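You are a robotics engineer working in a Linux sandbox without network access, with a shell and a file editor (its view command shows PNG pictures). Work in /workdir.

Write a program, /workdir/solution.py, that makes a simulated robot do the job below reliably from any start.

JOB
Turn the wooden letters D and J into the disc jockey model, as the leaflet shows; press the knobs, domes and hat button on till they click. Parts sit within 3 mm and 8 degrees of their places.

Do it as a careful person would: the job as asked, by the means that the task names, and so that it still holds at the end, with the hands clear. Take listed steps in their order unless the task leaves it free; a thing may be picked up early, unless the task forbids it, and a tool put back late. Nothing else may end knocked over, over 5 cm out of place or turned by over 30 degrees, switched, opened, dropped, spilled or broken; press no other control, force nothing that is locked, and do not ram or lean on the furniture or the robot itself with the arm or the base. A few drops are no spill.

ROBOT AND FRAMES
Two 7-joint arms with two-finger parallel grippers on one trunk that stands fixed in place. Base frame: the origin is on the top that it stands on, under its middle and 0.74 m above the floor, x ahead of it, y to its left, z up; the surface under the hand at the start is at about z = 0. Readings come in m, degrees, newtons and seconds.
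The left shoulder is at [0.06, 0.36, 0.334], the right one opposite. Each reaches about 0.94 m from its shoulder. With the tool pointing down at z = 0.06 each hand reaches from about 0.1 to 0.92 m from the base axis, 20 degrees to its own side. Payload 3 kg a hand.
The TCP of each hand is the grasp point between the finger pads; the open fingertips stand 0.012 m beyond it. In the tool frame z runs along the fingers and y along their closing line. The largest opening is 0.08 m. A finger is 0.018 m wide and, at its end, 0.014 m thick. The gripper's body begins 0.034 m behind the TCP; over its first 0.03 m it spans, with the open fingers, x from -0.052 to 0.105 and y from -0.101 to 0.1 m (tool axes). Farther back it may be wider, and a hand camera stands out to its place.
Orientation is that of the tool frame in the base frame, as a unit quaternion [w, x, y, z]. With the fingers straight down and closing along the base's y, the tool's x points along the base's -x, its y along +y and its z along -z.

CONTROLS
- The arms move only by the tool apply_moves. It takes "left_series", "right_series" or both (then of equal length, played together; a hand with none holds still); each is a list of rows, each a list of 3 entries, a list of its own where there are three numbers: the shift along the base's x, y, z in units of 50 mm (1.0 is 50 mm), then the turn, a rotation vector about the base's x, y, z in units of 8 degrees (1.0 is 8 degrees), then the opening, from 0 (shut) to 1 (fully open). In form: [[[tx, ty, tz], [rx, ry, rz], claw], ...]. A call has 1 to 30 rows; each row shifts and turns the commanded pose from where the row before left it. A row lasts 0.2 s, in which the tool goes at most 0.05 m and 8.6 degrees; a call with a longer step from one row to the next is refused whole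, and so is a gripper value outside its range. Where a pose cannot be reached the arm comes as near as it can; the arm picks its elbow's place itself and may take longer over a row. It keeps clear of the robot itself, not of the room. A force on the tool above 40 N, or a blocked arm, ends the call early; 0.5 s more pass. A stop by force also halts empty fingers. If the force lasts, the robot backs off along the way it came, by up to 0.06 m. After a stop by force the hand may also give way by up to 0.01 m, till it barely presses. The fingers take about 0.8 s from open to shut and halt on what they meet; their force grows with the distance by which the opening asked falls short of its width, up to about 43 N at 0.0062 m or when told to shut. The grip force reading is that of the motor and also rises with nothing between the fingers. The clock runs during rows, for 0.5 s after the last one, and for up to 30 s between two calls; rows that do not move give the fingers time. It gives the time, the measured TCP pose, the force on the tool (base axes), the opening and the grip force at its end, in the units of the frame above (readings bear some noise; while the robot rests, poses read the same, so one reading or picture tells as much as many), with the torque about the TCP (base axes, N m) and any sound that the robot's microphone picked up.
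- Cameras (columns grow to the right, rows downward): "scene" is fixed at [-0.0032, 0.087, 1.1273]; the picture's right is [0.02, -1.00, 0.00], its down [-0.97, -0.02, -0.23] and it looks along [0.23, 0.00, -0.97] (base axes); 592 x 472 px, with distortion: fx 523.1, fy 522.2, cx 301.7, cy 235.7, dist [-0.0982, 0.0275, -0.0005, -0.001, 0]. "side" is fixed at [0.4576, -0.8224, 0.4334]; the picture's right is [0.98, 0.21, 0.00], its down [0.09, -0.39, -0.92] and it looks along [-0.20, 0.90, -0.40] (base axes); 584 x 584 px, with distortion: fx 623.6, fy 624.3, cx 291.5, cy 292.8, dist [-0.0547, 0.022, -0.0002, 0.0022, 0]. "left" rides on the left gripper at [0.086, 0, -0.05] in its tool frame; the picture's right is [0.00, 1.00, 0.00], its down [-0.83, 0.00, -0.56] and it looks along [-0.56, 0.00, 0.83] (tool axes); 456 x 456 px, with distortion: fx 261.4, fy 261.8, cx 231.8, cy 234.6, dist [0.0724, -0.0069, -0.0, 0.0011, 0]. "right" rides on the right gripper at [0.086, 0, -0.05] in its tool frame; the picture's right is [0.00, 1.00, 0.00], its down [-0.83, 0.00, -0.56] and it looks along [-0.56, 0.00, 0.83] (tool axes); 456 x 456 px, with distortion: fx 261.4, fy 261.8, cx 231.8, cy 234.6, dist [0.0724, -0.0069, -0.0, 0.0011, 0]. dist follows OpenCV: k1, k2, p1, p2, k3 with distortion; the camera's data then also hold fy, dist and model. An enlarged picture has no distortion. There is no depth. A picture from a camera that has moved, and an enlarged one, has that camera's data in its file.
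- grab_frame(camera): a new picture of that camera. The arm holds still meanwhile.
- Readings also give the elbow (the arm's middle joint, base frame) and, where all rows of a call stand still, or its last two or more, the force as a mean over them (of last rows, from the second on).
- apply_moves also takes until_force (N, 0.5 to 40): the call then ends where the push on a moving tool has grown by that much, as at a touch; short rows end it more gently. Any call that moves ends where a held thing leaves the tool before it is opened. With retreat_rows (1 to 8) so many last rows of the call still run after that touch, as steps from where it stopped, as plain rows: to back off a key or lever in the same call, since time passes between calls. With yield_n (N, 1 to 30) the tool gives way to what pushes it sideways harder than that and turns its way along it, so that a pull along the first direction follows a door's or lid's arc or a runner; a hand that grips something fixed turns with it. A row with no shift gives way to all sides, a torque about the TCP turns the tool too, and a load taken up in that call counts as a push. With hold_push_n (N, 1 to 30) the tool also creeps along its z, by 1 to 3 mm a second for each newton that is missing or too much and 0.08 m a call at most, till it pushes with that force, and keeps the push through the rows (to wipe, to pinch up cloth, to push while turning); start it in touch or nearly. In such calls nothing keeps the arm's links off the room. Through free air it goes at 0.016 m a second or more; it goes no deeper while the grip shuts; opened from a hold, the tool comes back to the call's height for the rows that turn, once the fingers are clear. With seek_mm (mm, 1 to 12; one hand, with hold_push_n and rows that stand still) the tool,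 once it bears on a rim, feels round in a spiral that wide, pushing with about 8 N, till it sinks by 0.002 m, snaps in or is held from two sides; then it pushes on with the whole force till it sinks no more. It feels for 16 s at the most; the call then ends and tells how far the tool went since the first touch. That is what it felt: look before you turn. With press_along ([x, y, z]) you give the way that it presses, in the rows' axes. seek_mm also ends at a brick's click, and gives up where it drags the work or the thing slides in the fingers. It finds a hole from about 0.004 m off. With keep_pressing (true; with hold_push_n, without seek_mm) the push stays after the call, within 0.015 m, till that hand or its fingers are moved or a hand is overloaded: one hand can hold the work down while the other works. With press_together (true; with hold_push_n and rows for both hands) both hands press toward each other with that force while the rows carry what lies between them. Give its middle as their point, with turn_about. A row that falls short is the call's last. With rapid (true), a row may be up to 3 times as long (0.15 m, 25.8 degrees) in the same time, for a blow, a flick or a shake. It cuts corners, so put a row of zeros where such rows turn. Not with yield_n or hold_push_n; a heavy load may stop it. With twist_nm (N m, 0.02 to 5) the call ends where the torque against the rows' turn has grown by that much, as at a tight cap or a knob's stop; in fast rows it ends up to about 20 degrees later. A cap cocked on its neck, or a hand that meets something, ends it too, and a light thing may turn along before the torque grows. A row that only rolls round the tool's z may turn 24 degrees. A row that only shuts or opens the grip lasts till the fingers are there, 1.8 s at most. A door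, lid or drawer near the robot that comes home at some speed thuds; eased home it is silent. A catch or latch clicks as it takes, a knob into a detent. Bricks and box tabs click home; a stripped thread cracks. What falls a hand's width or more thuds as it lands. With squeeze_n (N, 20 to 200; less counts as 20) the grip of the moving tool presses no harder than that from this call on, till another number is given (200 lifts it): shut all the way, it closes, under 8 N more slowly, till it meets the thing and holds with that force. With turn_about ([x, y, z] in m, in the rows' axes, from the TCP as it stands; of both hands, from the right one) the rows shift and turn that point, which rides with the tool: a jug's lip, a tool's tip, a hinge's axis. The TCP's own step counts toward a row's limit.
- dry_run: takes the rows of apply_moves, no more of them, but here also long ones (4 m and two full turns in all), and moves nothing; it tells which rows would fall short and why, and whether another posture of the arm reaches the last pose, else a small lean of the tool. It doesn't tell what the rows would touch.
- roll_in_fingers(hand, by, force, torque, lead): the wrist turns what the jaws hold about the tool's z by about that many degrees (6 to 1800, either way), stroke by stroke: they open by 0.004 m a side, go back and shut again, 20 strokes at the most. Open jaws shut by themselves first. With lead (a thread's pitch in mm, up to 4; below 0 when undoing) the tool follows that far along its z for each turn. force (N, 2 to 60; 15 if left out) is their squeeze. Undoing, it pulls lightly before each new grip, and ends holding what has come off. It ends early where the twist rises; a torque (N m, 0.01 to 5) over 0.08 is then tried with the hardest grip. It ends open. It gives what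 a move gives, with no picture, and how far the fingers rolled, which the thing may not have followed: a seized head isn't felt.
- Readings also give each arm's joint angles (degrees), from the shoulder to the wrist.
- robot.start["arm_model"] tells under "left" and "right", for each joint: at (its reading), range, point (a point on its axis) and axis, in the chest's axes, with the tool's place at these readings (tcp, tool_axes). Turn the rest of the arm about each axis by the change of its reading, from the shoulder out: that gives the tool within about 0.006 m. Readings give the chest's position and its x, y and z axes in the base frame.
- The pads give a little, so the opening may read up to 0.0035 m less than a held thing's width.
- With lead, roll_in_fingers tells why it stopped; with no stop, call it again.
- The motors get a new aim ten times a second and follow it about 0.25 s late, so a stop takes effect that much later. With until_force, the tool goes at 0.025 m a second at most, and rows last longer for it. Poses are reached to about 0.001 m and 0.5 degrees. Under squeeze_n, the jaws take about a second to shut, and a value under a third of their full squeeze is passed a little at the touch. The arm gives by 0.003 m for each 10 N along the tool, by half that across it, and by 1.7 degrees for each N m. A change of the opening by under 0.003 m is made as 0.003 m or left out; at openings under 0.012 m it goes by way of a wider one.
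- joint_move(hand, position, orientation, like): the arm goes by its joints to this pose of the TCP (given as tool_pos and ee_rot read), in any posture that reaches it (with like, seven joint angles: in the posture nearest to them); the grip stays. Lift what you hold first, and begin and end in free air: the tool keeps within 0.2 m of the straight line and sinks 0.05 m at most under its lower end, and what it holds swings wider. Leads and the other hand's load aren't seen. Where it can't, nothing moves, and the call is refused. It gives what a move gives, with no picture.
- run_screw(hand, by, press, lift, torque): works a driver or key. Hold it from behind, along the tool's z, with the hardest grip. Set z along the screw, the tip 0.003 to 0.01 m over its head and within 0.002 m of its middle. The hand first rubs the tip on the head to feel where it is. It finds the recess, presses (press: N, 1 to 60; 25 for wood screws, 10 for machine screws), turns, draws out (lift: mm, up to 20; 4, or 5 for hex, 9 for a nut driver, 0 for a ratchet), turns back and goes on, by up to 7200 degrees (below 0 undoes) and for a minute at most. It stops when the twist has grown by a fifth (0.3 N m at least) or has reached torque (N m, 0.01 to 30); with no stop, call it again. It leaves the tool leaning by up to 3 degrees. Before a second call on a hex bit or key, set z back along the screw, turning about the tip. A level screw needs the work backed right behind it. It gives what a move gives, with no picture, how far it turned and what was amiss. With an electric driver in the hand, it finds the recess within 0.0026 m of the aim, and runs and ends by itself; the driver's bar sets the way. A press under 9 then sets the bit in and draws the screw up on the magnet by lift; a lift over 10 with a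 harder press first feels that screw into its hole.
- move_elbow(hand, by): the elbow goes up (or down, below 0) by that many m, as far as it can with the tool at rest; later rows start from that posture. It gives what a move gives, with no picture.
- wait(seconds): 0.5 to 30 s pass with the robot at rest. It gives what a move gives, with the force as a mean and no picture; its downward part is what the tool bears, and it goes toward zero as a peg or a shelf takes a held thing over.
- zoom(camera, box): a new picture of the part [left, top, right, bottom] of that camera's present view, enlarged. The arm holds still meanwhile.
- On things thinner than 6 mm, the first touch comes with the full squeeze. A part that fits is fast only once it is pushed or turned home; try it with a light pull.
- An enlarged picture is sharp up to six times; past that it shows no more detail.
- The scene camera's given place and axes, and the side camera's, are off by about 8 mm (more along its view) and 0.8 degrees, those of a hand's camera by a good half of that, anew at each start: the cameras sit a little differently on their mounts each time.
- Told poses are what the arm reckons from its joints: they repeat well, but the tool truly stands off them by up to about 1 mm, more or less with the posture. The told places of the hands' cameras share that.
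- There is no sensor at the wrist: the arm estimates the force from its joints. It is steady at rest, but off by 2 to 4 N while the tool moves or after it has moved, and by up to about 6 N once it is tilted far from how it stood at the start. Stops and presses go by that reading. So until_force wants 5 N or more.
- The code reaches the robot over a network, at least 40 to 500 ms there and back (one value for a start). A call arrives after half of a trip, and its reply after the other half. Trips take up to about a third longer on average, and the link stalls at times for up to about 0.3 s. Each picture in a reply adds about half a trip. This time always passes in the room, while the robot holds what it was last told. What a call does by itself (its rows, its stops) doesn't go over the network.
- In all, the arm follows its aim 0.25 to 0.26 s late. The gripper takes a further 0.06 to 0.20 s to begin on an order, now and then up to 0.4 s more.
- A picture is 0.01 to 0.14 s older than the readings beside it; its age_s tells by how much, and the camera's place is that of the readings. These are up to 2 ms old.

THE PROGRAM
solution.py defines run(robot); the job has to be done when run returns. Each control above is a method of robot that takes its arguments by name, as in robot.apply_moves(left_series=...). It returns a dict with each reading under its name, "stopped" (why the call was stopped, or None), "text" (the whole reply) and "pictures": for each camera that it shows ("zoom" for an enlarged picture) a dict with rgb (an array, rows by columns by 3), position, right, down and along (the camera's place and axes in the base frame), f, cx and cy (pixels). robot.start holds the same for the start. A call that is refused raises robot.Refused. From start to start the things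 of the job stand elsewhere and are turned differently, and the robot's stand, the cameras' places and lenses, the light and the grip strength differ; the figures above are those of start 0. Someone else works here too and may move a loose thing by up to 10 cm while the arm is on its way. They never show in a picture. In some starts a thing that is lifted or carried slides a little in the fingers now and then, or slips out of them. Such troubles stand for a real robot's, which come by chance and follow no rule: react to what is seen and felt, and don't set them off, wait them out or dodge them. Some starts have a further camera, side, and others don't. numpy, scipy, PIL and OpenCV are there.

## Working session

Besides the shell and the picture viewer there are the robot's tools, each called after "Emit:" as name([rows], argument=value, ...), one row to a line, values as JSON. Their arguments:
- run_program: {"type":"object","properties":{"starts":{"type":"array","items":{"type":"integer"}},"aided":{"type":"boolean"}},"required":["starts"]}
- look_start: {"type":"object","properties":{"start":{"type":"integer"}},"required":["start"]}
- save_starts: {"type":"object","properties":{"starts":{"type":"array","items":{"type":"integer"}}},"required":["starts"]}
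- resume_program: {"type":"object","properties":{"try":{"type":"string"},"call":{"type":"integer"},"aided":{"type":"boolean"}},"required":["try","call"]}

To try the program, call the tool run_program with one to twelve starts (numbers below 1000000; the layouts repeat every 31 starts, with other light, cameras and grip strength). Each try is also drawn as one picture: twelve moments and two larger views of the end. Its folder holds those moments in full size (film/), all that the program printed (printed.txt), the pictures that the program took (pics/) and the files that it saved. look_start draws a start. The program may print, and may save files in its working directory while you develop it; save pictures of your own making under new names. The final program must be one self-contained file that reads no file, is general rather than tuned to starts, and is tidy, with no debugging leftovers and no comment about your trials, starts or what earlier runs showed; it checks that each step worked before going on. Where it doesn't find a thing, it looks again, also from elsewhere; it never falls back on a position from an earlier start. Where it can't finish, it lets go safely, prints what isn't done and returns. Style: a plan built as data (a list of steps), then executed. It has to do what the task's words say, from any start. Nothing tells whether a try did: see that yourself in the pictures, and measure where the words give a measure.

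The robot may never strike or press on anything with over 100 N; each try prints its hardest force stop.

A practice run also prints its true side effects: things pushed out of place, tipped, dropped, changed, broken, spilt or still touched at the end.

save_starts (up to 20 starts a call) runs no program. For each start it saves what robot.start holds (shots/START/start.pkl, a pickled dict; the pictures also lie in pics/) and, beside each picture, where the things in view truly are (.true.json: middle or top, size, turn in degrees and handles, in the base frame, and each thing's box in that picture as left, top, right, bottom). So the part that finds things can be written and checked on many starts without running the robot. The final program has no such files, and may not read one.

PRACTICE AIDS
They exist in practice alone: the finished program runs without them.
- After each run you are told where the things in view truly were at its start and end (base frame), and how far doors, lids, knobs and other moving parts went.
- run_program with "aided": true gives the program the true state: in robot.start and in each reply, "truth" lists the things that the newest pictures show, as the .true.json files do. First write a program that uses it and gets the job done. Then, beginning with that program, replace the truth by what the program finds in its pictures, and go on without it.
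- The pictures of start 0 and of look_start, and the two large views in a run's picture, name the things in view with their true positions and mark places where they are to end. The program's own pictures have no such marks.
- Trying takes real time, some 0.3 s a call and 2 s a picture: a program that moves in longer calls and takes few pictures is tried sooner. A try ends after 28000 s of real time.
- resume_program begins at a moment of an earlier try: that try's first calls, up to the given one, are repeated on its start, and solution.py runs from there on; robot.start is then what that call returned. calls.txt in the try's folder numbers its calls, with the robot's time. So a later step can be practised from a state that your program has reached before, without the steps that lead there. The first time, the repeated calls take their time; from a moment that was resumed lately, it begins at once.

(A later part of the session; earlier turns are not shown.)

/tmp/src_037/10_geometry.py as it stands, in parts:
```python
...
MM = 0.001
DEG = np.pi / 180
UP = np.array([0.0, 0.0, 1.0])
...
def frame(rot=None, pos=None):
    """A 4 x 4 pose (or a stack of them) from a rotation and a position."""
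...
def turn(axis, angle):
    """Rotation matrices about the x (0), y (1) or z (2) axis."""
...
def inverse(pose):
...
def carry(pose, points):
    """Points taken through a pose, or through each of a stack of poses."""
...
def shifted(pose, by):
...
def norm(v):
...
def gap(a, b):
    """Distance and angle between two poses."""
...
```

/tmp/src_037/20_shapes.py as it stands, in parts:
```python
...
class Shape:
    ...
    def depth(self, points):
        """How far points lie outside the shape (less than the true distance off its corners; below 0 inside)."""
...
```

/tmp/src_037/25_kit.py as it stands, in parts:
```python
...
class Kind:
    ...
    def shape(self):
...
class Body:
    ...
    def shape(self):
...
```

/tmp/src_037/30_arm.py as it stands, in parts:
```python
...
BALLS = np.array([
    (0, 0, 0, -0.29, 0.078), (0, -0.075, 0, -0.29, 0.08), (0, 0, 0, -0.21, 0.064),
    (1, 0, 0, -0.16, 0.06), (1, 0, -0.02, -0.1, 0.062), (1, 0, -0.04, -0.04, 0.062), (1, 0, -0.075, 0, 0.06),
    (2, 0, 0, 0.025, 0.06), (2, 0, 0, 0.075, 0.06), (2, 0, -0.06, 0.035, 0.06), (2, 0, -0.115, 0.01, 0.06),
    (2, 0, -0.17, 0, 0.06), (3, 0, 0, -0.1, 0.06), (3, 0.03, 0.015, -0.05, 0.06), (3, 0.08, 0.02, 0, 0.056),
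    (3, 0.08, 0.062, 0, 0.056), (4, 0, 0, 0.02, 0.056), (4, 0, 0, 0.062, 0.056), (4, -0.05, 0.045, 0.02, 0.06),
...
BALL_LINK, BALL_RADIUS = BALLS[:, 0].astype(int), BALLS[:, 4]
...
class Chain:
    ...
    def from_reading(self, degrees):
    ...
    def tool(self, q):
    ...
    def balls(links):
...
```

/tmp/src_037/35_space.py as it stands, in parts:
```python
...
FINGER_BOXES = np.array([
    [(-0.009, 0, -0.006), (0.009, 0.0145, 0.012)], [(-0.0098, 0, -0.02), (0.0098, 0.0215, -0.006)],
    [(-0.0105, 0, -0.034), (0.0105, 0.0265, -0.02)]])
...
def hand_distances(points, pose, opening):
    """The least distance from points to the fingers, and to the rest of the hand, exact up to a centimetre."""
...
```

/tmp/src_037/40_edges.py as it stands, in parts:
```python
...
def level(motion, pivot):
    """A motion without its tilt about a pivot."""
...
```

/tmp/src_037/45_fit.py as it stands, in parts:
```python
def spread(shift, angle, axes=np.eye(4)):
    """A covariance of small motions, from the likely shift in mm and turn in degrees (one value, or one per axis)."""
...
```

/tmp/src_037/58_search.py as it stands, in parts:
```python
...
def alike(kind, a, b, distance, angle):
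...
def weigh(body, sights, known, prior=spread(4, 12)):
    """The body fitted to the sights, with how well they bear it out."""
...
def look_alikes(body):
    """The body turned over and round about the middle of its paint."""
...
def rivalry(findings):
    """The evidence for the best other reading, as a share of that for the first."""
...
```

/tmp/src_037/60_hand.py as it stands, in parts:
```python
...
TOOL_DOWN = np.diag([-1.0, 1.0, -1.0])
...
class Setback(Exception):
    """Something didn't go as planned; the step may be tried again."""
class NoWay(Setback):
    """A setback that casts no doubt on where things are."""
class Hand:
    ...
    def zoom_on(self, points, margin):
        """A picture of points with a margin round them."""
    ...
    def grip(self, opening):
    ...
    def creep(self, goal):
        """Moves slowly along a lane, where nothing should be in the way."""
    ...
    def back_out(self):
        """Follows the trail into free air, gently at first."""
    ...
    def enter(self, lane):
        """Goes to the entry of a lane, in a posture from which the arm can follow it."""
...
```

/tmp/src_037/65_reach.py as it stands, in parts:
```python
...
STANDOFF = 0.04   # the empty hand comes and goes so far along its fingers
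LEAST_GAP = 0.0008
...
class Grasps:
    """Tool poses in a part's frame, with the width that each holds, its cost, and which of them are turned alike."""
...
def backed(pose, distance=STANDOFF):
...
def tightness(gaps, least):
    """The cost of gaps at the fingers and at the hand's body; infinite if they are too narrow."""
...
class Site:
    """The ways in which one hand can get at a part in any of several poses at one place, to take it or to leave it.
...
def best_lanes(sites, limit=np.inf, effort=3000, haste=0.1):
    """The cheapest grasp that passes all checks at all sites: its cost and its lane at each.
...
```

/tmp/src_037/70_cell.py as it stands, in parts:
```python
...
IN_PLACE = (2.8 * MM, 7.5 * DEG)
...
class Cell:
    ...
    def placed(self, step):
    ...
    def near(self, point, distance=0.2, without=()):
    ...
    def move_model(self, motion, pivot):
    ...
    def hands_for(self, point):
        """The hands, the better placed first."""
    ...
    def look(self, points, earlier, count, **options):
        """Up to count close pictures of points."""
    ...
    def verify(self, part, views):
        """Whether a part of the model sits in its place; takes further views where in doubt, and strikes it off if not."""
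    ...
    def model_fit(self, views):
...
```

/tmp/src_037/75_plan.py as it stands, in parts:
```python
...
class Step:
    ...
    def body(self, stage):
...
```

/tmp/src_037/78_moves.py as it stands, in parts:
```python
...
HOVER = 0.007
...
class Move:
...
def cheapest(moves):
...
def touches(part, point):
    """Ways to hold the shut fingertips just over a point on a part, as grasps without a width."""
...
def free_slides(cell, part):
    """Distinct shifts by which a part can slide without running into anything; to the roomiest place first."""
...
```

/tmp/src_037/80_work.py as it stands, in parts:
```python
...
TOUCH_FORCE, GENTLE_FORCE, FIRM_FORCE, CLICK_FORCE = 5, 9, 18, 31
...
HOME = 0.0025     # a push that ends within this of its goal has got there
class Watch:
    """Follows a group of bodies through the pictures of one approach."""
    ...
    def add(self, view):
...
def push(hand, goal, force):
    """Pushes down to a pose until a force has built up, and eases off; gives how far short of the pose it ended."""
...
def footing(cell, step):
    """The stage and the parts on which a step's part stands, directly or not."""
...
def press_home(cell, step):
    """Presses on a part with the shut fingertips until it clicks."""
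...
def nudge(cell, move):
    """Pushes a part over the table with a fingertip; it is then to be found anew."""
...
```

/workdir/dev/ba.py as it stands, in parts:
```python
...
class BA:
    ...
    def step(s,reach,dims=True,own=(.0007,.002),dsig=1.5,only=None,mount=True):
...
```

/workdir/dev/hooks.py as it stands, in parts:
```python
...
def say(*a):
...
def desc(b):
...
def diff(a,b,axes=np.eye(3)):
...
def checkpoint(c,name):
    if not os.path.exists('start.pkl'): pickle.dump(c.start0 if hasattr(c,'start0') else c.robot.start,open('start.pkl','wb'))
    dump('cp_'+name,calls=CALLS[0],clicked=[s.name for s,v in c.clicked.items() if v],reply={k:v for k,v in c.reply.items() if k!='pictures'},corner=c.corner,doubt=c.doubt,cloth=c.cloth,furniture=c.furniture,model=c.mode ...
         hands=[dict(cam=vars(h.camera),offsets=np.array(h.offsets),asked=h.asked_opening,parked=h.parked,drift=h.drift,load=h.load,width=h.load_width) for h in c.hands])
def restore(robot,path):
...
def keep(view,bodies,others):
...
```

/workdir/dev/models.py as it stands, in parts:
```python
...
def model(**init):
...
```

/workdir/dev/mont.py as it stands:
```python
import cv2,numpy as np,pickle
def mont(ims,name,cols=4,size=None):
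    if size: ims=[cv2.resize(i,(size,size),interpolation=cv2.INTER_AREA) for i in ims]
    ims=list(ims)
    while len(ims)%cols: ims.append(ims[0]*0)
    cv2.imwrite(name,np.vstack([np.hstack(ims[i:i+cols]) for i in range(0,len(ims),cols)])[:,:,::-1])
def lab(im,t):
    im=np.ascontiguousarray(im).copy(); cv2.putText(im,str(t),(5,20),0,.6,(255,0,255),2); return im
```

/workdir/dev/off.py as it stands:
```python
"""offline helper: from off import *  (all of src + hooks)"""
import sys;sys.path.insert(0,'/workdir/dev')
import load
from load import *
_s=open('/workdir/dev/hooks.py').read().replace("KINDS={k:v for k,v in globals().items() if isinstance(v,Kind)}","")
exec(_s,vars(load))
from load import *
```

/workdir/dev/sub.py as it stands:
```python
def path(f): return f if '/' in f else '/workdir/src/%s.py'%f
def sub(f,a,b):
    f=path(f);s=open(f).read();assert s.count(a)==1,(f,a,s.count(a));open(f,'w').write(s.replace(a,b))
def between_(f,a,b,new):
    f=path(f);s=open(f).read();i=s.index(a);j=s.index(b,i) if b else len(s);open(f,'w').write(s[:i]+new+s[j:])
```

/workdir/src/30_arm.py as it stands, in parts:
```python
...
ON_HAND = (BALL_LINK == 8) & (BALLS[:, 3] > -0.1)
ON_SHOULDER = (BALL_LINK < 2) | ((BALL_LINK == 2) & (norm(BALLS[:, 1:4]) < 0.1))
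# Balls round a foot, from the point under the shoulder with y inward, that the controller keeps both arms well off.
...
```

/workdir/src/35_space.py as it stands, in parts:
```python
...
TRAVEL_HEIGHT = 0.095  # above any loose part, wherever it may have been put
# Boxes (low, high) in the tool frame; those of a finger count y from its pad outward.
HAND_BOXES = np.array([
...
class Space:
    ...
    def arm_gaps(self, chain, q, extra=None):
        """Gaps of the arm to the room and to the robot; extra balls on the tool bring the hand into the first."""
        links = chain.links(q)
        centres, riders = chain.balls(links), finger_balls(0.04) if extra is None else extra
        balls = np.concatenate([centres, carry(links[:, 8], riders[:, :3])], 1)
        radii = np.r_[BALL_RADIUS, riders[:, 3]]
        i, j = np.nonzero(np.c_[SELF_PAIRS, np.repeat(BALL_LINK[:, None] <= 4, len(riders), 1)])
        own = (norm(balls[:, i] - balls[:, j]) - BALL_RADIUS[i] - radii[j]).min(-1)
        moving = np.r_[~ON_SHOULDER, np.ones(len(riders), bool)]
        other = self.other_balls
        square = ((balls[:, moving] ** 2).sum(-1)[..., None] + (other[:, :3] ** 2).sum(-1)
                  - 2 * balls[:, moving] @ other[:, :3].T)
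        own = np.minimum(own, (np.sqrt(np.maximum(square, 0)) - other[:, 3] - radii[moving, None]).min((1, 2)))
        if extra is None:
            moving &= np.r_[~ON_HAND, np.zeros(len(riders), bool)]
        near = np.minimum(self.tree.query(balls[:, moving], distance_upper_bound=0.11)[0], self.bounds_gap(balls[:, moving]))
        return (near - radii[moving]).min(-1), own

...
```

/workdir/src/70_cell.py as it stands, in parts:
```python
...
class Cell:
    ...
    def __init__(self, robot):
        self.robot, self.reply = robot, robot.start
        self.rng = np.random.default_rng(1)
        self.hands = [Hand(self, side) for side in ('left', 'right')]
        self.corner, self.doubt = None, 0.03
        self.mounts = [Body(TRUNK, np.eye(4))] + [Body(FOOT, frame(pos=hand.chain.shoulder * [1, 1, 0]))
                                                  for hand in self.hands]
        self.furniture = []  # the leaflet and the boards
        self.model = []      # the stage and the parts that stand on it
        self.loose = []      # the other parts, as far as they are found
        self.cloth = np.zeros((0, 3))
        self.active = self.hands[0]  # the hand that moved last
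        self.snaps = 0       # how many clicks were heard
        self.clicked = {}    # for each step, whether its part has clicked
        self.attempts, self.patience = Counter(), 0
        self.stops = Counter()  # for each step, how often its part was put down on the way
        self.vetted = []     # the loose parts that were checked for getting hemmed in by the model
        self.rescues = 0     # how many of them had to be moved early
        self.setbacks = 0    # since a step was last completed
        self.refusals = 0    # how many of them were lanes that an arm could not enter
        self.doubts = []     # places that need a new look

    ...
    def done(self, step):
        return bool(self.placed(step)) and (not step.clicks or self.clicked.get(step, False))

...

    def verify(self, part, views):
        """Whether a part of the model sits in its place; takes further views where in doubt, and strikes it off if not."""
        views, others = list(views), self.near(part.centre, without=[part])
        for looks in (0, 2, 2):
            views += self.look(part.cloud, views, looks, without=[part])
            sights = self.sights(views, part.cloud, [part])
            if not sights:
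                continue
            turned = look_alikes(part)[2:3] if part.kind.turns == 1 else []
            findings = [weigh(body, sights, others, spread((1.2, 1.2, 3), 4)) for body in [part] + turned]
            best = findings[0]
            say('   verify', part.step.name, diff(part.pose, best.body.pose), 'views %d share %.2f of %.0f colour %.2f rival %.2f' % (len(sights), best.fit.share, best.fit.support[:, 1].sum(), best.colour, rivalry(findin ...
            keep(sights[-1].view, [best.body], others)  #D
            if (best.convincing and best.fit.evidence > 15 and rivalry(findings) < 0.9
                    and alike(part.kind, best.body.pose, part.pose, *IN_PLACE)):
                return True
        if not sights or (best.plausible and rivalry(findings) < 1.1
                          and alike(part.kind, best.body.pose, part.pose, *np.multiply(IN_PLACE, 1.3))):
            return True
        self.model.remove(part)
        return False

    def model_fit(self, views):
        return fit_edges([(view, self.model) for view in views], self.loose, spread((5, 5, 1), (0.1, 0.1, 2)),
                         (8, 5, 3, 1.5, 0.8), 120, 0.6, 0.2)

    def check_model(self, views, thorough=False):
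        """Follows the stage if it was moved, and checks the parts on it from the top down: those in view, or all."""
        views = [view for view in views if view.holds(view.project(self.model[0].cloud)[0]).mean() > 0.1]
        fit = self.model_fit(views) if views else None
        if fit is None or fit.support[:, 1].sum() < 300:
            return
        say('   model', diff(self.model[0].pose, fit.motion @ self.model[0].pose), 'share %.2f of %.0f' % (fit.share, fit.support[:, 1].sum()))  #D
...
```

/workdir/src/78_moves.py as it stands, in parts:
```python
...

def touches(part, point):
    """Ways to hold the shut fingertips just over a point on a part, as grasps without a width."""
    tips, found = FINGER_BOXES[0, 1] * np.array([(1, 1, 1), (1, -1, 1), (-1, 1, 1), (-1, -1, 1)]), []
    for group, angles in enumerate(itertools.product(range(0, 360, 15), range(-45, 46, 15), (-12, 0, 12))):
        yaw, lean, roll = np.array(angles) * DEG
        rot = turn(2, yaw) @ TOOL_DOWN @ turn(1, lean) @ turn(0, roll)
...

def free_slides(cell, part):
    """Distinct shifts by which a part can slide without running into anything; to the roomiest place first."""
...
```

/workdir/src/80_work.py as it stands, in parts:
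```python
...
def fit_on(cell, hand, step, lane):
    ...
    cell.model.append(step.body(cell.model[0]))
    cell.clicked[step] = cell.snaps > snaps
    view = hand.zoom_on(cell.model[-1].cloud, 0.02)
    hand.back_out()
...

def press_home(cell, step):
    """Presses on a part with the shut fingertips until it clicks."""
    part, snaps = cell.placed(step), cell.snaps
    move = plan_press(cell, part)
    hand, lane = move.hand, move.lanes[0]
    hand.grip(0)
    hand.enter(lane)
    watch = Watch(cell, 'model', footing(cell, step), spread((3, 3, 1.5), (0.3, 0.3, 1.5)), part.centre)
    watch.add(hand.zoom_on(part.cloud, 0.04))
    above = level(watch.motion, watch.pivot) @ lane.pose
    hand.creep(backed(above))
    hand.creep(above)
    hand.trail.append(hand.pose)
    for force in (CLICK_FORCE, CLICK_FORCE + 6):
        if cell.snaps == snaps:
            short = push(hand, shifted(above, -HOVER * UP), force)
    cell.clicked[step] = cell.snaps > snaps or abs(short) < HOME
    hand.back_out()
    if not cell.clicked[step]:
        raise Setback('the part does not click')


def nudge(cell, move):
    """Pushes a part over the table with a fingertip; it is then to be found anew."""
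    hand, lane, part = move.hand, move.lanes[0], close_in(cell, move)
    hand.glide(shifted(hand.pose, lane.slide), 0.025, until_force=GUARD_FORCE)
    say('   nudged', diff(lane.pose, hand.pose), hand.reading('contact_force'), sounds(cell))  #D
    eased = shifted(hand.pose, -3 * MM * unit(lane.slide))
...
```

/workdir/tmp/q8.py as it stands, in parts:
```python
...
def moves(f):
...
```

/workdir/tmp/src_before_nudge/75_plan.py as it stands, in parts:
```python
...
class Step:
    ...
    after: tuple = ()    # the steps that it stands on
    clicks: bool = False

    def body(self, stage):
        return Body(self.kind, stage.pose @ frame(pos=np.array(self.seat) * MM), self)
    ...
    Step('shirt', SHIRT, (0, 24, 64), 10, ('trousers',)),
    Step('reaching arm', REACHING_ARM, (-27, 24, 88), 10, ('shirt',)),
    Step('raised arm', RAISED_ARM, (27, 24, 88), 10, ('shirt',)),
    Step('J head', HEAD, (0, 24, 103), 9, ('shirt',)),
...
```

```bash
cd /workdir; cat tmp/q8.py | head -20; cat > tmp/k2.py <<'E'
import sys;sys.path.insert(0,'/workdir/tmp')
from q8 import *
c=restore(None,'/workdir/runs/037_start53/cp_s14.pkl')
h=c.hands[0];q=np.array([-0.54,1.27,-0.78,-1.1,0.87,2.08,-1.38])
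print(h.chain.tool(q).round(3), c.corner)
B=h.balls(q)
for b in c.furniture+c.model:
    d=(b.shape.depth(carry(inverse(b.pose),B[:,:3]))-B[:,3])
    d2=cKDTree(b.cloud).query(B[:,:3])[0]-B[:,3]
    if d2.min()<.08: print(desc(b),'%.0f %.0f'%(d.min()/MM,d2.min()/MM),BALLS[d2.argmin()],B[d2.argmin()])
for m in moves('/workdir/runs/037_start53/moves.pkl'):
    if 1020<m['t']<1047: print(m['t'],m['hand'],m['ok'],m['position'],h.chain.from_reading(m['like']).round(2),m['after'][m['hand']].round(2))
print(B[BALL_LINK>=3][:22])
E
python tmp/k2.py; sed -n 603,616p runs/037_start53/calls.txt; grep -o "hardest press.*" runs/037_start53/log.txt | head -2
```

```text
import sys;sys.path.insert(0,'/workdir/tmp')
from p1 import *
def moves(f):
    with open(f,'rb') as F:
        while True:
            try: yield pickle.load(F)
            except EOFError: return
c=Cell(types.SimpleNamespace(start=start(0)))
def gaps(h,q,oq,op):
    ch=h.chain;L=ch.links(q);F=finger_balls(op);B=np.concatenate([ch.balls(L),carry(L[:,8],F[:,:3])],1);Rr=np.r_[BALL_RADIUS,F[:,3]];link=np.r_[BALL_LINK,[8]*4]
    o=h.other.chain;OB=o.balls(o.links(oq));mv=link>=4
    col=min(((norm((B-s)[...,:2])-Rr)[:,mv]+9*(B[:,mv,2]-Rr[mv]>.334)).min() for s in (ch.shoulder,o.shoulder))
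    G=norm(B[:,:,None]-OB[None,None])-Rr[:,None]-BALL_RADIUS;G=G[:,link>=2]
    S=norm(B[:,:len(BALLS),None]-B[:,None])-BALL_RADIUS[:,None]-Rr;S=np.where(np.c_[SELF_PAIRS,np.repeat(BALL_LINK[:,None]<=4,4,1)],S,9)
    tr=TRUNK.shape.depth(B[:,mv].reshape(-1,3)).reshape(len(q),-1)-Rr[mv]
    return np.array([col,G[...,BALL_LINK<2].min(),G[...,BALL_LINK>=2].min(),S[:,BALL_LINK<2].min(),S[:,BALL_LINK>=2].min(),tr.min()])/MM
if __name__=='__main__':
  D=[]
  for f in sum((glob.glob(f'/workdir/runs/{a}*/moves.pkl') for a in sys.argv[1:]),[]):
    for m in moves(f):
[[-0.999 -0.048  0.008  0.474]
 [-0.048  0.999 -0.018 -0.282]
 [-0.008 -0.018 -1.     0.033]
 [ 0.     0.     0.     1.   ]] [0.724 0.54  0.   ]
LEAFLET(611,-149,131.0)y3 27 28 [ 8.    -0.038  0.    -0.063  0.027] [ 0.512 -0.279  0.096  0.027]
PEG_BOA(341,-450,40.0)y0 43 55 [ 8.     0.    -0.084 -0.052  0.026] [ 0.478 -0.365  0.086  0.026]
STAGE(353,-171,14.8)y-90 39 42 [ 8.     0.093  0.    -0.06   0.022] [ 0.381 -0.285  0.092  0.022]
LEG(311,-214,48.8)y-90 65 72 [ 8.     0.093  0.    -0.06   0.022] [ 0.381 -0.285  0.092  0.022]
DESK(311,-171,66.8)y-90 24 45 [ 8.     0.093  0.    -0.06   0.022] [ 0.381 -0.285  0.092  0.022]
RECORD(311,-214,72.8)y-90 56 58 [ 8.     0.093  0.    -0.06   0.022] [ 0.381 -0.285  0.092  0.022]
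TROUSER(377,-171,46.3)y-90 46 57 [ 8.     0.     0.084 -0.052  0.026] [ 0.47  -0.197  0.083  0.026]
SHIRT(377,-171,88.3)y-90 34 48 [ 8.     0.     0.075 -0.08   0.035] [ 0.47  -0.205  0.111  0.035]
REACHIN(354,-137,94.8)y-90 49 65 [ 8.     0.     0.075 -0.08   0.035] [ 0.47  -0.205  0.111  0.035]
RAISED_(377,-209,110.2)y-90 27 36 [ 8.     0.093  0.    -0.06   0.022] [ 0.381 -0.285  0.092  0.022]
HEAD(377,-171,133.8)y-90 28 47 [6.    0.    0.    0.005 0.053] [ 0.447 -0.194  0.238  0.053]
HAT(377,-171,182.3)y-90 7 25 [6.    0.    0.    0.005 0.053] [ 0.447 -0.194  0.238  0.053]
HEADPHO(377,-171,164.8)y-90 9 21 [6.    0.    0.    0.005 0.053] [ 0.447 -0.194  0.238  0.053]
1027.3 right True [0.4336338895670987, -0.1914886499321765, 0.22201171001267211] [-0.32  0.3   0.02 -2.01 -0.23  1.4   2.49] [ 0.3   0.3   0.   -2.01  0.23  1.4  -2.49]
1030.5 right True [0.35401407451763967, -0.35334695035454766, 0.1841917455681687] [ 0.34  0.04 -0.44 -2.47  0.13  1.66  0.7 ] [-0.17  0.04  0.28 -2.47 -0.13  1.66 -0.7 ]
1033.3 right True [0.14584421412389653, -0.6801017635654472, 0.5337906269073147] [ 1.31 -0.75  0.   -2.25  0.    1.61  0.  ] [-1.27 -0.75 -0.02 -2.25 -0.02  1.61  0.02]
1036.5 left True [0.5803641943629683, 0.052348058965417874, 0.38374548807186953] [-0.24  0.2  -0.44 -1.71  0.42  1.78 -0.69] [-0.26  0.2  -0.41 -1.71  0.42  1.78 -0.69]
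1039.0 left True [0.4744478672546151, -0.27629026041220245, 0.11572999999999997] [-0.48  1.15 -0.87 -1.16  0.85  1.95 -1.39] [-0.48  1.15 -0.87 -1.16  0.85  1.95 -1.39]
[[ 0.237  0.254  0.398  0.06 ]
 [ 0.281  0.215  0.382  0.06 ]
 [ 0.315  0.158  0.36   0.056]
 [ 0.338  0.179  0.332  0.056]
 [ 0.293  0.136  0.385  0.056]
 [ 0.27   0.115  0.413  0.056]
 [ 0.343  0.092  0.392  0.06 ]
 [ 0.391  0.055  0.374  0.06 ]
 [ 0.404  0.     0.344  0.06 ]
 [ 0.442 -0.027  0.325  0.052]
 [ 0.49  -0.056  0.304  0.037]
 [ 0.513 -0.087  0.285  0.035]
 [ 0.528 -0.124  0.264  0.038]
 [ 0.53  -0.174  0.238  0.053]
 [ 0.486 -0.184  0.238  0.053]
 [ 0.447 -0.194  0.238  0.053]
 [ 0.462 -0.236  0.249  0.05 ]
 [ 0.472 -0.277  0.28   0.05 ]
 [ 0.473 -0.278  0.23   0.05 ]
 [ 0.473 -0.279  0.163  0.05 ]
 [ 0.415 -0.282  0.154  0.032]
 [ 0.476 -0.337  0.156  0.032]]
603 1018.5 s zoom
604 1019.5 s apply_moves
605 1024.4 s apply_moves
606 1027.3 s joint_move
607 1030.5 s joint_move
608 1033.3 s joint_move
609 1036.5 s joint_move
610 1039.0 s joint_move
611 1039.1 s dry_run
612 1039.3 s zoom
613 1042.5 s apply_moves
614 1042.7 s zoom
615 1045.4 s apply_moves
616 1047.5 s apply_moves
hardest press of base, trunk or arm so far: 46 N', 'stops so far: 1']
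hardest press of base, trunk or arm so far: 46 N', 'stops so far: 1']
```

```bash
cd /workdir; for f in runs/0[23]*/log.txt; do case $f in *036_start45*) continue;; esac; grep -H "stopped .*outside\|stopped .*force on\|stopped .*blocked" $f | cut -c1-330 | head -3; done | sed 's/the commanded pose is now the measured one//' | head -30
```

```text
runs/030_start38/log.txt:[ 668|1034| 159|419] TROUBLE shirt Setback('the left arm was stopped on its way: stopped (right hand): the arm was blocked; ') 
runs/030_start38/log.txt:[1048|1516| 208|600] TROUBLE right speaker Setback('the left arm was stopped on its way: stopped (left hand): the force on the tool passed its limit at 40 N (the readings are from after the stop); ') 
runs/036_start101/log.txt:[1286|1803| 323|611]    stopped left stopped in row 12 (left hand): the arm was blocked (arm near the robot's body);  [ 0.135 -0.131  0.066] [-0.2 -2.1  0.4] [-1.46  0.37  0.05 -2.55  0.06  3.17 -0.11]
runs/036_start105/log.txt:[ 693| 979| 125|367]    stopped left stopped in row 1 (left hand): the force on the tool changed by as much as was asked; the commanded pose now lies on the row's line, as far along as the tool got [0.313 0.059 0.072] [-0.7 -1.  -0.4] [-0.95  0.31 -0.02 -2.41  0.36  2.21  3.41]
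runs/036_start35/log.txt:[1076|1679| 332|540]    stopped right stopped in row 8 (right hand): the force on the tool changed by as much as was asked; the commanded pose now lies on the row's line, as far along as the tool got [ 0.269 -0.431  0.029] [-0.5  0.1 -0.8] [-1.01  0.43  0.22 -2.69 -2.53  3.36  0.36]
runs/037_start53/log.txt:[1045|2213| 265|615]    stopped left stopped in row 9 (left hand): the arm was blocked (forearm on something outside);  [ 0.475 -0.282  0.034] [0.2 2.  1.1] [-0.54  1.27 -0.78 -1.1   0.87  2.08 -1.38]
```

```bash
cd /workdir; ls runs/037_start53/film runs/037_start53/pics | head -20; ls runs/037_start53/pics | wc -l; cat tmp/v2.py; ls runs/037_start53/ov | awk -F_ '$1>=600 && $1<=640' | grep jpg
```

```text
runs/037_start53/film:
00_0s.png
01_62s.png
02_102s.png
03_208s.png
04_317s.png
05_489s.png
06_679s.png
07_1015s.png
08_1186s.png
09_1459s.png
10_1703s.png
11_2072s.png

runs/037_start53/pics:
000_left.json
000_left.png
000_right.json
000_right.png
000_scene.json
1028
"""v2.py RUN first_call last_call [cols] [size]: the pictures taken between two calls"""
import sys,glob,os;sys.path.insert(0,'/workdir/dev')
from mont import *
d,a,b=sys.argv[1],int(sys.argv[2]),int(sys.argv[3]);cols=int(sys.argv[4]) if len(sys.argv)>4 else 6;size=int(sys.argv[5]) if len(sys.argv)>5 else 280
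calls=[l.split() for l in open(f'/workdir/runs/{d}/calls.txt') if l[0].isdigit()]
z=[c for c in calls if c[3]=='zoom']
fs=sorted(glob.glob(f'/workdir/runs/{d}/pics/*_zoom.png'),key=lambda f:int(os.path.basename(f).split('_')[0]))
print(len(z),len(fs))
ims=[lab(cv2.resize(cv2.imread(f)[...,::-1],(size,size),interpolation=cv2.INTER_AREA),'%s %s'%(c[0],c[1])) for c,f in zip(z,fs) if a<=int(c[0])<=b]
mont(ims,'/workdir/tmp/a.png',min(cols,len(ims)))
0604_174.jpg
0612_175.jpg
0614_176.jpg
0626_177.jpg
0626_178.jpg
0631_179.jpg
0631_180.jpg
0635_181.jpg
```

```bash
cd /workdir; python - <<'E'
import sys;sys.path.insert(0,'dev')
from mont import *
import glob
fs=[glob.glob('runs/037_start53/ov/%s*.jpg'%k)[0] for k in ('0452','0484','0604','0612','0626','0631')]+sorted(glob.glob('runs/037_start53/ov/080*.jpg'))[-2:]
ims=[lab(cv2.resize(cv2.imread(f)[...,::-1],(400,400)),f[-12:]) for f in fs]
mont(ims,'tmp/a.png',4)
E
```

```text
(no output)
```

View /workdir/tmp/a.png

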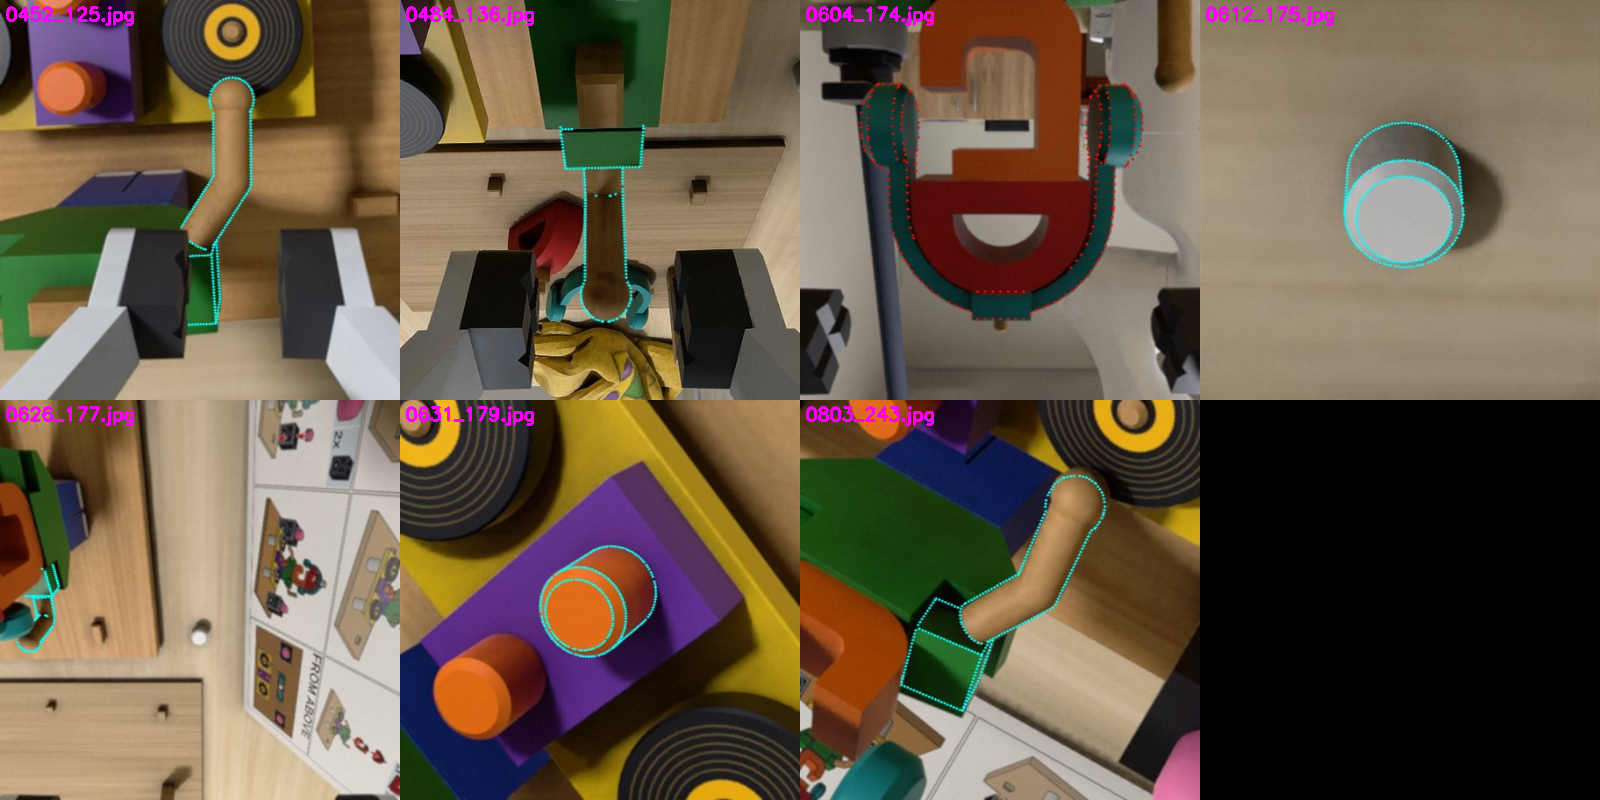

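View /workdir/runs/037_start53/film/11_2072s.png

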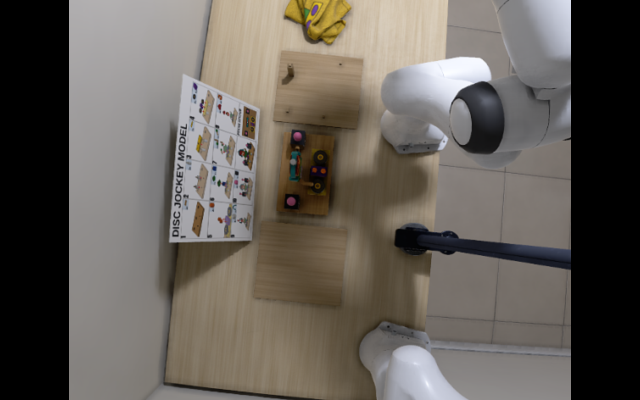

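```bash
cd /workdir; cat > /tmp/ed.py <<'E'
from sub import *
# wrist rims
sub('30_arm',"ON_SHOULDER = ","ON_WRIST = np.isin(BALL_LINK, (5, 6)) & (norm(BALLS[:, 1:4]) < 0.04)\nON_SHOULDER = ")
sub('35_space',"""        return (near - radii[moving]).min(-1), own""","""        radii[:len(BALLS)] += WRIST_RIM * ON_WRIST
        return (near - radii[moving]).min(-1), own""")
sub('35_space',"# Boxes (low, high) in","WRIST_RIM = 0.014      # by which the wrist's housing stands out of its balls\n# Boxes (low, high) in")
# plan
sub('75_plan',"    clicks: bool = False\n","    clicks: bool = False\n    binds: bool = False  # whether it is lopsided, and so can jam part way down its peg\n")
sub('75_plan',"(-27, 24, 88), 10, ('shirt',))","(-27, 24, 88), 10, ('shirt',), binds=True)")
sub('75_plan',"(27, 24, 88), 10, ('shirt',))","(27, 24, 88), 10, ('shirt',), binds=True)")
# cell
sub('70_cell',"        self.clicked = {}    # for each step, whether its part has clicked\n","        self.pressed = set()   # the steps whose parts have clicked or were pressed home\n        self.suspects = set()  # those whose parts did not look home, and were given another press\n")
sub('70_cell',"(not step.clicks or self.clicked.get(step, False))","(step in self.pressed or not (step.clicks or step.binds))")
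between_('70_cell',"    def verify(self, part, views):","    def model_fit(",'''    def verify(self, part, views):
        """Whether a part of the model is in its place; takes further views where in doubt, and strikes it off if not.

        A part that may have jammed on its peg is first given another press.
        """
        def sits(leeway):
            distance, angle = np.multiply(IN_PLACE, leeway)
            return alike(part.kind, best.body.pose, part.pose, distance, angle) and gap(best.body.pose, part.pose)[0] < distance

        views, others = list(views), self.near(part.centre, without=[part])
        for looks in (0, 2, 2):
            views += self.look(part.cloud, views, looks, without=[part])
            sights = self.sights(views, part.cloud, [part])
            if not sights:
                continue
            turned = look_alikes(part)[2:3] if part.kind.turns == 1 else []
            findings = [weigh(body, sights, others, spread((1.2, 1.2, 3), 4)) for body in [part] + turned]
            best = findings[0]
            say('   verify', part.step.name, diff(part.pose, best.body.pose), 'views %d share %.2f of %.0f colour %.2f rival %.2f' % (len(sights), best.fit.share, best.fit.support[:, 1].sum(), best.colour, rivalry(findings)))  #D
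            keep(sights[-1].view, [best.body], others)  #D
            if best.convincing and best.fit.evidence > 15 and rivalry(findings) < 0.9 and sits(1):
                self.suspects.discard(part.step)
                return True
        if part.step.binds and part.step not in self.suspects:
            self.suspects.add(part.step)
            self.pressed.discard(part.step)
        elif sights and not (best.plausible and rivalry(findings) < 1.1 and sits(1.3)):
            self.model.remove(part)
            self.pressed.discard(part.step)
        return part in self.model

''')
# work
sub('80_work',"    cell.clicked[step] = cell.snaps > snaps\n    view","    if cell.snaps > snaps:\n        cell.pressed.add(step)\n    view")
between_('80_work',"def press_home(","def nudge(",'''def press_home(cell, step):
    """Presses on a part with the shut fingertips until it clicks or is down on its seat, and looks at it."""
    part, snaps = cell.placed(step), cell.snaps
    move = plan_press(cell, part)
    hand, lane = move.hand, move.lanes[0]
    hand.grip(0)
    hand.enter(lane)
    watch = Watch(cell, 'model', footing(cell, step), spread((3, 3, 1.5), (0.3, 0.3, 1.5)), part.centre)
    for distance in (STANDOFF, 0):
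        watch.add(hand.zoom_on(part.cloud, 0.03))
        above = level(watch.motion, watch.pivot) @ lane.pose
        hand.creep(backed(above, distance))
    cell.move_model(watch.motion, watch.pivot)
    hand.trail.append(hand.pose)
    for force in (CLICK_FORCE, CLICK_FORCE + 6) if step.clicks else (GENTLE_FORCE, FIRM_FORCE):
        down = abs(push(hand, shifted(above, -HOVER * UP), force)) < HOME
        if cell.snaps > snaps or down and not step.clicks:
            break
    hand.back_out()
    if cell.snaps == snaps and not down:
        raise Setback('the part does not press home')
    cell.pressed.add(step)
    if not cell.verify(part, watch.views[:0] + [hand.zoom_on(part.cloud, 0.02)]):
        raise Setback('the part does not sit as it should')


'''.replace("watch.views[:0] + ",""))
between_('78_moves',"def touches(","def free_slides(",'''def touches(part, point, others):
    """Ways to hold the shut fingertips just over a point on a part, to come down clear of other bodies; as grasps."""
    tips, found = FINGER_BOXES[0, 1] * np.array([(1, 1, 1), (1, -1, 1), (-1, 1, 1), (-1, -1, 1)]), []
    around = np.vstack([body.cloud for body in others])
    for group, angles in enumerate(itertools.product(range(0, 360, 15), range(-45, 46, 15), (-12, 0, 12))):
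        yaw, lean, roll = np.array(angles) * DEG
        rot = part.pose[:3, :3] @ turn(2, yaw) @ TOOL_DOWN @ turn(1, lean) @ turn(0, roll)
        pose = frame(rot, point - rot @ tips[tips @ rot[2] < (tips @ rot[2]).min() + 0.1 * MM].mean(0))
        cost = 1.5 * abs(lean) + 5 * abs(roll) + tightness(hand_distances(around, shifted(pose, -MM * UP), 0), LEAST_GAP)
        if np.isfinite(cost) and min(hand_distances(part.cloud, pose, 0)) > -3 * MM:
            found.append((inverse(part.pose) @ shifted(pose, HOVER * UP), 0.0, cost, group))
    return Grasps(*map(np.array, zip(*found)))


def plan_press(cell, part):
    """A way to press on the top of a part, over its socket. The toy's arms are pressed off the side of the neck."""
    axis = np.outer(np.arange(0, 0.07, 0.1 * MM), Z)
    top = carry(part.pose, axis[part.shape.depth(axis) < 0][-1])
    if part.step.binds:
        top += 2 * MM * np.sign(part.step.seat[0]) * part.pose[:3, 0]
    grasps, best = touches(part, top, cell.near(top, without=[part])), Move()
    for hand in cell.hands_for(part.centre):
        cost, lanes = best_lanes([Site(hand, part, part.pose[None], grasps, False)], best.cost - 0.3)
        best = cheapest([best, Move(cost, hand, part, lanes)])
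    if not best.lanes:
        raise NoWay('there is no way to press on the part')
    return best


''')
E
PYTHONPATH=dev python /tmp/ed.py
sed -i 's/clicked=\[s.name for s,v in c.clicked.items() if v\]/clicked=[s.name for s in c.pressed]/; s/    c.clicked={s:s.name in d.get(.clicked.,\[s.name\]) for s in PLAN}/    c.pressed={s for s in PLAN if s.name in d["clicked"]}/' dev/hooks.py; grep -n "clicked\|pressed" src/*.py dev/hooks.py tmp/p1.py| cut -c1-170; cat tmp/p1.py
```

```text
src/70_cell.py:38:        self.pressed = set()   # the steps whose parts have clicked or were pressed home
src/70_cell.py:61:        return bool(self.placed(step)) and (step in self.pressed or not (step.clicks or step.binds))
src/70_cell.py:364:            self.pressed.discard(part.step)
src/70_cell.py:367:            self.pressed.discard(part.step)
src/78_moves.py:175:    """A way to press on the top of a part, over its socket. The toy's arms are pressed off the side of the neck."""
src/80_work.py:189:        cell.pressed.add(step)
src/80_work.py:217:    cell.pressed.add(step)
dev/hooks.py:43:    dump('cp_'+name,calls=CALLS[0],clicked=[s.name for s in c.pressed],reply={k:v for k,v in c.reply.items() if k!='pictures'},corner=c.corner,doubt=c.dou
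dev/hooks.py:50:    c.pressed={s for s in PLAN if s.name in d["clicked"]}
import sys;sys.path.insert(0,'/workdir/dev')
from off import *
def lean(p): return np.arccos(np.clip(-p[2,2],-1,1))/DEG
def stock(s):
    cps=sorted([f for f in glob.glob('/workdir/runs/*/cp_stock.pkl') if int(f.split('start')[1].split('/')[0])%31==s]) if s<31 else sorted(glob.glob(f'/workdir/runs/*_start{s}/cp_stock.pkl'))
    for f in cps[::-1]:
        c=restore(None,f)
        if c.model:
            c.cloth=heaped(c.cloth) if c.cloth[:,2].max()<.046 else c.cloth;return c
    d=undump(sorted(glob.glob(f'/workdir/runs/*_start{s}/stock.pkl'))[-1]);c=Cell(types.SimpleNamespace(start=start(s)));c.corner=d['corner']
    c.loose,c.model,c.furniture,c.cloth=d['loose'],d['model'],d['furniture'],heaped(d['cloth']);c.doubt=.012
    return c
def show(m): return 'none' if not m.lanes else '%s %.1f w%.0f %s'%(m.hand.side[0],m.cost,m.lanes[0].width/MM,'/'.join('%.0f'%lean(l.pose) for l in m.lanes))
def toppled(b):
    ups=b.kind.rests[:,2,:3]@b.pose[:3,:3].T;up=ups[ups[:,2].argmax()];c=carry(b.pose,b.kind.middle);fl=CELL[0].floor_under(c[None])[0]
    return Body(b.kind,shifted(b.kind.standing(rot_onto(up,UP)@b.pose[:3,:3]),[c[0],c[1],fl]))
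def upto(c,name):
    for st in PLAN:
        if st.name==name: return st
        P=[b for b in c.loose if b.kind is st.kind]
        if P: c.loose.remove(P[0])
        c.model.append(st.body(c.model[0]))
def sim_step(c,st):
    t0=time.time();txt='';bad=False
    for k in range(8):
        P=[b for b in c.loose if b.kind is st.kind]
        if not P: return 'MISSING',True
        c.attempts[st]=k
        try: r=plan_rescue(c,st);m=r or plan_fetch(c,st,P)
        except Setback: txt+=' NONE '+desc(P[0]);c.loose.remove(P[0]);bad=True;break
        if r: txt+=' | RESCUE'
        c.loose.remove(m.part);sl=m.lanes[0].slide
        if sl.any():
            bad=True;txt+=' | NUDGE %s %s %s'%(desc(m.part),show(m),(sl/MM).round());c.loose.append(m.part.moved(frame(pos=sl-.003*unit(sl))));continue
        txt+=' | '+desc(m.part)+' '+show(m);bad|=m.cost>3.5 or not m.target.final
        if m.target.final: break
        c.stops[st]+=m.part.kind is st.kind
        c.loose.append(toppled(m.lanes[1].part))
    return txt.replace(KNAME[st.kind][:7],'')+' %.0fs'%(time.time()-t0),bad
if __name__=='__main__':
  for a in sys.argv[1:]:
    s=int(a);c=stock(s);T0=time.time();out=[]
    for st in PLAN:
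        txt,bad=sim_step(c,st)
        if bad: out.append('  %s%s'%(st.name,txt))
        c.model.append(st.body(c.model[0]))
    print('layout',s,'%.0fs'%(time.time()-T0));print('\n'.join(out),flush=True)
```

```bash
cd /workdir; awk '/== left speaker/{f=1} f' runs/037_start49/log.txt | grep -E "==|watch|load|push" | cut -c1-150 | head -64
```

```text
[ 925|1821| 202|596] == left speaker 0
[ 930|1842| 204|600]    watch [-0.03  0.23  0.43] mm [-0.1  0.1 -0.1] deg share 1.00 last 1.00 of 256 sd [0.31 0.32 0.31]
[ 932|1844| 204|602]    watch [-0.03  0.14  0.52] mm [-0.1  0.1 -0.1] deg share 0.99 last 0.98 of 257 sd [0.22 0.23 0.22]
[ 935|1846| 204|604]    watch [0.03 0.1  0.56] mm [-0.1  0.  -0.1] deg share 0.99 last 1.00 of 237 sd [0.18 0.19 0.18]
[ 940|1853| 205|608]    load [-0.09  0.1  -0.16] mm [-0.1  0.1  0.2] deg firm 0.99 slid 0.99 got 0.99 of 238
[ 946|1861| 205|611]    load [-0.05  0.02 -0.12] mm [-0.1  0.1 -0. ] deg firm 0.97 slid 0.97 got 0.97 of 238
[ 946|1861| 205|611]    watch [-1.7  -1.27 -1.29] mm [-0.1  0.   1. ] deg share 0.66 last 0.66 of 254 sd [0.43 0.49 0.77]
[ 950|1865| 205|613]    load [-0.07  0.04 -0.15] mm [-0.1  0.   0. ] deg firm 0.99 slid 0.99 got 0.99 of 238
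[ 950|1865| 205|613]    watch [-1.83 -1.97 -2.4 ] mm [-0.2  0.   0.2] deg share 0.71 last 0.80 of 150 sd [0.28 0.35 0.46]
[ 951|1867| 205|615]    load [-0.1   0.06 -0.15] mm [-0.1  0.  -0. ] deg firm 0.98 slid 0.98 got 0.98 of 238
[ 951|1868| 205|615]    watch [-1.68 -2.28 -2.69] mm [-0.4  0.1  0.1] deg share 0.74 last 0.73 of 116 sd [0.25 0.29 0.38]
[ 954|1878| 205|617]    push 9 True [-0.13  1.25  2.45] mm [ 0.1 -0.  -0.3] deg [-2.9  0.   0.1] []
[ 983|1910| 207|632] == right speaker 0
[ 989|1921| 208|638]    watch [ 0.02 -0.26 -0.18] mm [ 0.  -0.   0.2] deg share 0.98 last 0.98 of 267 sd [0.31 0.32 0.31]
[ 992|1924| 208|640]    watch [ 0.01 -0.26 -0.12] mm [-0.  -0.   0.2] deg share 0.98 last 0.99 of 245 sd [0.22 0.23 0.22]
[ 994|1926| 208|642]    watch [-0.   -0.21 -0.11] mm [-0.  -0.   0.2] deg share 0.98 last 0.99 of 219 sd [0.18 0.19 0.18]
[1000|1933| 208|646]    load [ 0.02  0.12 -0.08] mm [-0.2 -0.  -0.1] deg firm 0.99 slid 1.00 got 0.99 of 218
[1009|1951| 210|652]    load [ 0.29  0.11 -0.02] mm [-0.1  0.2 -0.1] deg firm 0.99 slid 0.99 got 0.99 of 219
[1009|1951| 210|652]    watch [0.42 2.01 0.33] mm [0.  0.  0.1] deg share 0.87 last 0.87 of 129 sd [0.38 0.57 0.71]
[1015|1958| 210|654]    load [ 0.23  0.13 -0.13] mm [-0.1  0.  -0.1] deg firm 0.99 slid 1.00 got 0.99 of 218
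[1015|1958| 210|654]    watch [0.64 1.81 0.59] mm [0.1 0.2 0.3] deg share 0.86 last 0.81 of 104 sd [0.26 0.4  0.44]
[1017|1961| 210|656]    load [ 0.24  0.09 -0.14] mm [-0.1  0.   0. ] deg firm 0.99 slid 1.00 got 0.99 of 219
[1017|1962| 210|656]    watch [0.65 2.01 0.35] mm [0.3 0.2 0.3] deg share 0.88 last 0.89 of 58 sd [0.22 0.33 0.33]
[1020|1967| 210|658]    push 9 True [ 0.26 -0.42  2.13] mm [-0.  -0.   0.2] deg [2.7 0.1 0.2] []
[1036|1985| 211|669] == left dome 0
[1047|2003| 215|675]    watch [-0.06  0.46  1.22] mm [-0.  -0.3 -1.4] deg share 0.83 last 0.83 of 97 sd [0.37 0.3  0.6 ]
[1050|2005| 215|677]    watch [-0.14  0.45  1.41] mm [ 0.  -0.4 -1.8] deg share 0.84 last 0.84 of 98 sd [0.26 0.21 0.37]
[1053|2007| 215|679]    watch [-0.06  0.34  1.04] mm [ 0.1 -0.2 -1.5] deg share 0.83 last 0.82 of 100 sd [0.21 0.17 0.27]
[1057|2013| 215|683]    load [-0.4  -0.06  0.38] mm [-0.  -0.8 -0. ] deg firm 0.85 slid 0.81 got 0.85 of 80
[1060|2018| 215|687]    load [-0.15 -0.05  0.39] mm [ 0.  -0.2  0. ] deg firm 0.81 slid 0.82 got 0.81 of 77
[1060|2018| 215|687]    watch [ 0.59 -0.77  1.45] mm [-0.1  0.  -0.8] deg share 0.90 last 0.90 of 315 sd [0.33 0.32 0.45]
[1062|2021| 215|689]    load [-0.01 -0.05  0.33] mm [ 0.2 -0.1  0.1] deg firm 0.81 slid 0.82 got 0.81 of 78
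[1062|2021| 215|689]    watch [ 0.53 -0.72  1.55] mm [-0.1  0.1 -0.9] deg share 0.92 last 0.95 of 260 sd [0.23 0.23 0.31]
[1064|2023| 216|691]    load [ 0.14 -0.07  0.23] mm [-0.1  0.3 -0. ] deg firm 0.82 slid 0.83 got 0.82 of 75
[1064|2024| 216|691]    watch [ 0.52 -0.75  1.67] mm [-0.1  0.2 -0.8] deg share 0.94 last 0.95 of 218 sd [0.19 0.18 0.24]
[1067|2032| 216|693]    push 9 True [ 0.16 -0.37  2.21] mm [-0.1  0.1  0. ] deg [ 0.  -0.7  0.4] []
[1068|2041| 216|694]    push 18 True [ 0.8   0.5  -0.39] mm [-0.1 -0.   0. ] deg [-0.2 -1.1  1.1] []
[1073|2047| 216|698] == left dome 1
[1076|2051| 216|702]    watch [-0.34  0.29 -0.28] mm [-0.1 -0.1  0. ] deg share 0.85 last 0.85 of 357 sd [0.34 0.35 0.45]
[1082|2062| 216|705]    push 31 True [ 0.88 -0.95  2.85] mm [-0.1 -0.   0.2] deg [0.  0.  3.3] ['heard: snap']
[1086|2067| 216|709] == right dome 0
[1096|2079| 218|715]    watch [-0.15 -0.28 -0.67] mm [ 0.2 -0.3 -0.5] deg share 0.83 last 0.83 of 94 sd [0.3  0.32 0.62]
[1100|2082| 219|717]    watch [-0.09 -0.13 -0.78] mm [ 1.2 -0.1 -0.6] deg share 0.80 last 0.76 of 95 sd [0.21 0.23 0.41]
[1102|2084| 219|719]    watch [-0.05 -0.24 -0.26] mm [ 0.9 -0.3 -0.7] deg share 0.71 last 0.49 of 53 sd [0.18 0.21 0.35]
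[1108|2093| 220|723]    load [ 0.24  0.03 -0.08] mm [0.  0.4 0. ] deg firm 0.72 slid 0.74 got 0.72 of 79
[1120|2111| 221|730]    load [ 0.28 -0.01  0.05] mm [-0.1  0.2 -0. ] deg firm 0.77 slid 0.78 got 0.77 of 80
[1120|2111| 221|730]    watch [ 2.13 -0.14 -0.82] mm [0.1 0.1 0.6] deg share 0.93 last 0.93 of 237 sd [0.32 0.33 0.52]
[1122|2114| 221|732]    load [ 0.29 -0.01  0.09] mm [0.  0.2 0. ] deg firm 0.75 slid 0.76 got 0.75 of 79
[1122|2114| 221|732]    watch [ 2.35 -0.28 -1.41] mm [ 0.1 -0.8  0.9] deg share 0.79 last 0.78 of 204 sd [0.22 0.23 0.38]
[1123|2116| 221|734]    load [ 0.29 -0.03  0.06] mm [-0.   0.2 -0. ] deg firm 0.75 slid 0.79 got 0.75 of 80
[1123|2117| 221|734]    watch [ 2.25 -0.28 -0.96] mm [ 0.  -1.2  0.9] deg share 0.84 last 0.89 of 115 sd [0.18 0.19 0.29]
[1126|2122| 221|736]    push 9 True [-0.1  -0.42  7.41] mm [-0.  -0.1 -0. ] deg [ 1.6 -0.7  0.4] []
[1134|2160| 222|739]    push 9 True [ 0.   -0.1   2.81] mm [0. 0. 0.] deg [ 2.1 -0.2 -1. ] []
[1136|2167| 222|740]    push 18 True [ 0.7  -0.1   0.81] mm [0. 0. 0.] deg [ 1.5 -0.8 -1.6] []
[1159|2199| 224|756] == right dome 1
[1167|2206| 225|762]    watch [-0.09  0.3   0.65] mm [-0.  -0.1 -1.3] deg share 0.75 last 0.75 of 416 sd [0.35 0.35 0.46]
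[1173|2215| 225|765]    push 31 False [ 1.2  -1.45  2.14] mm [ 0.  -0.2 -0.2] deg [-2.8  5.2 29.4] ['heard: snap']
```

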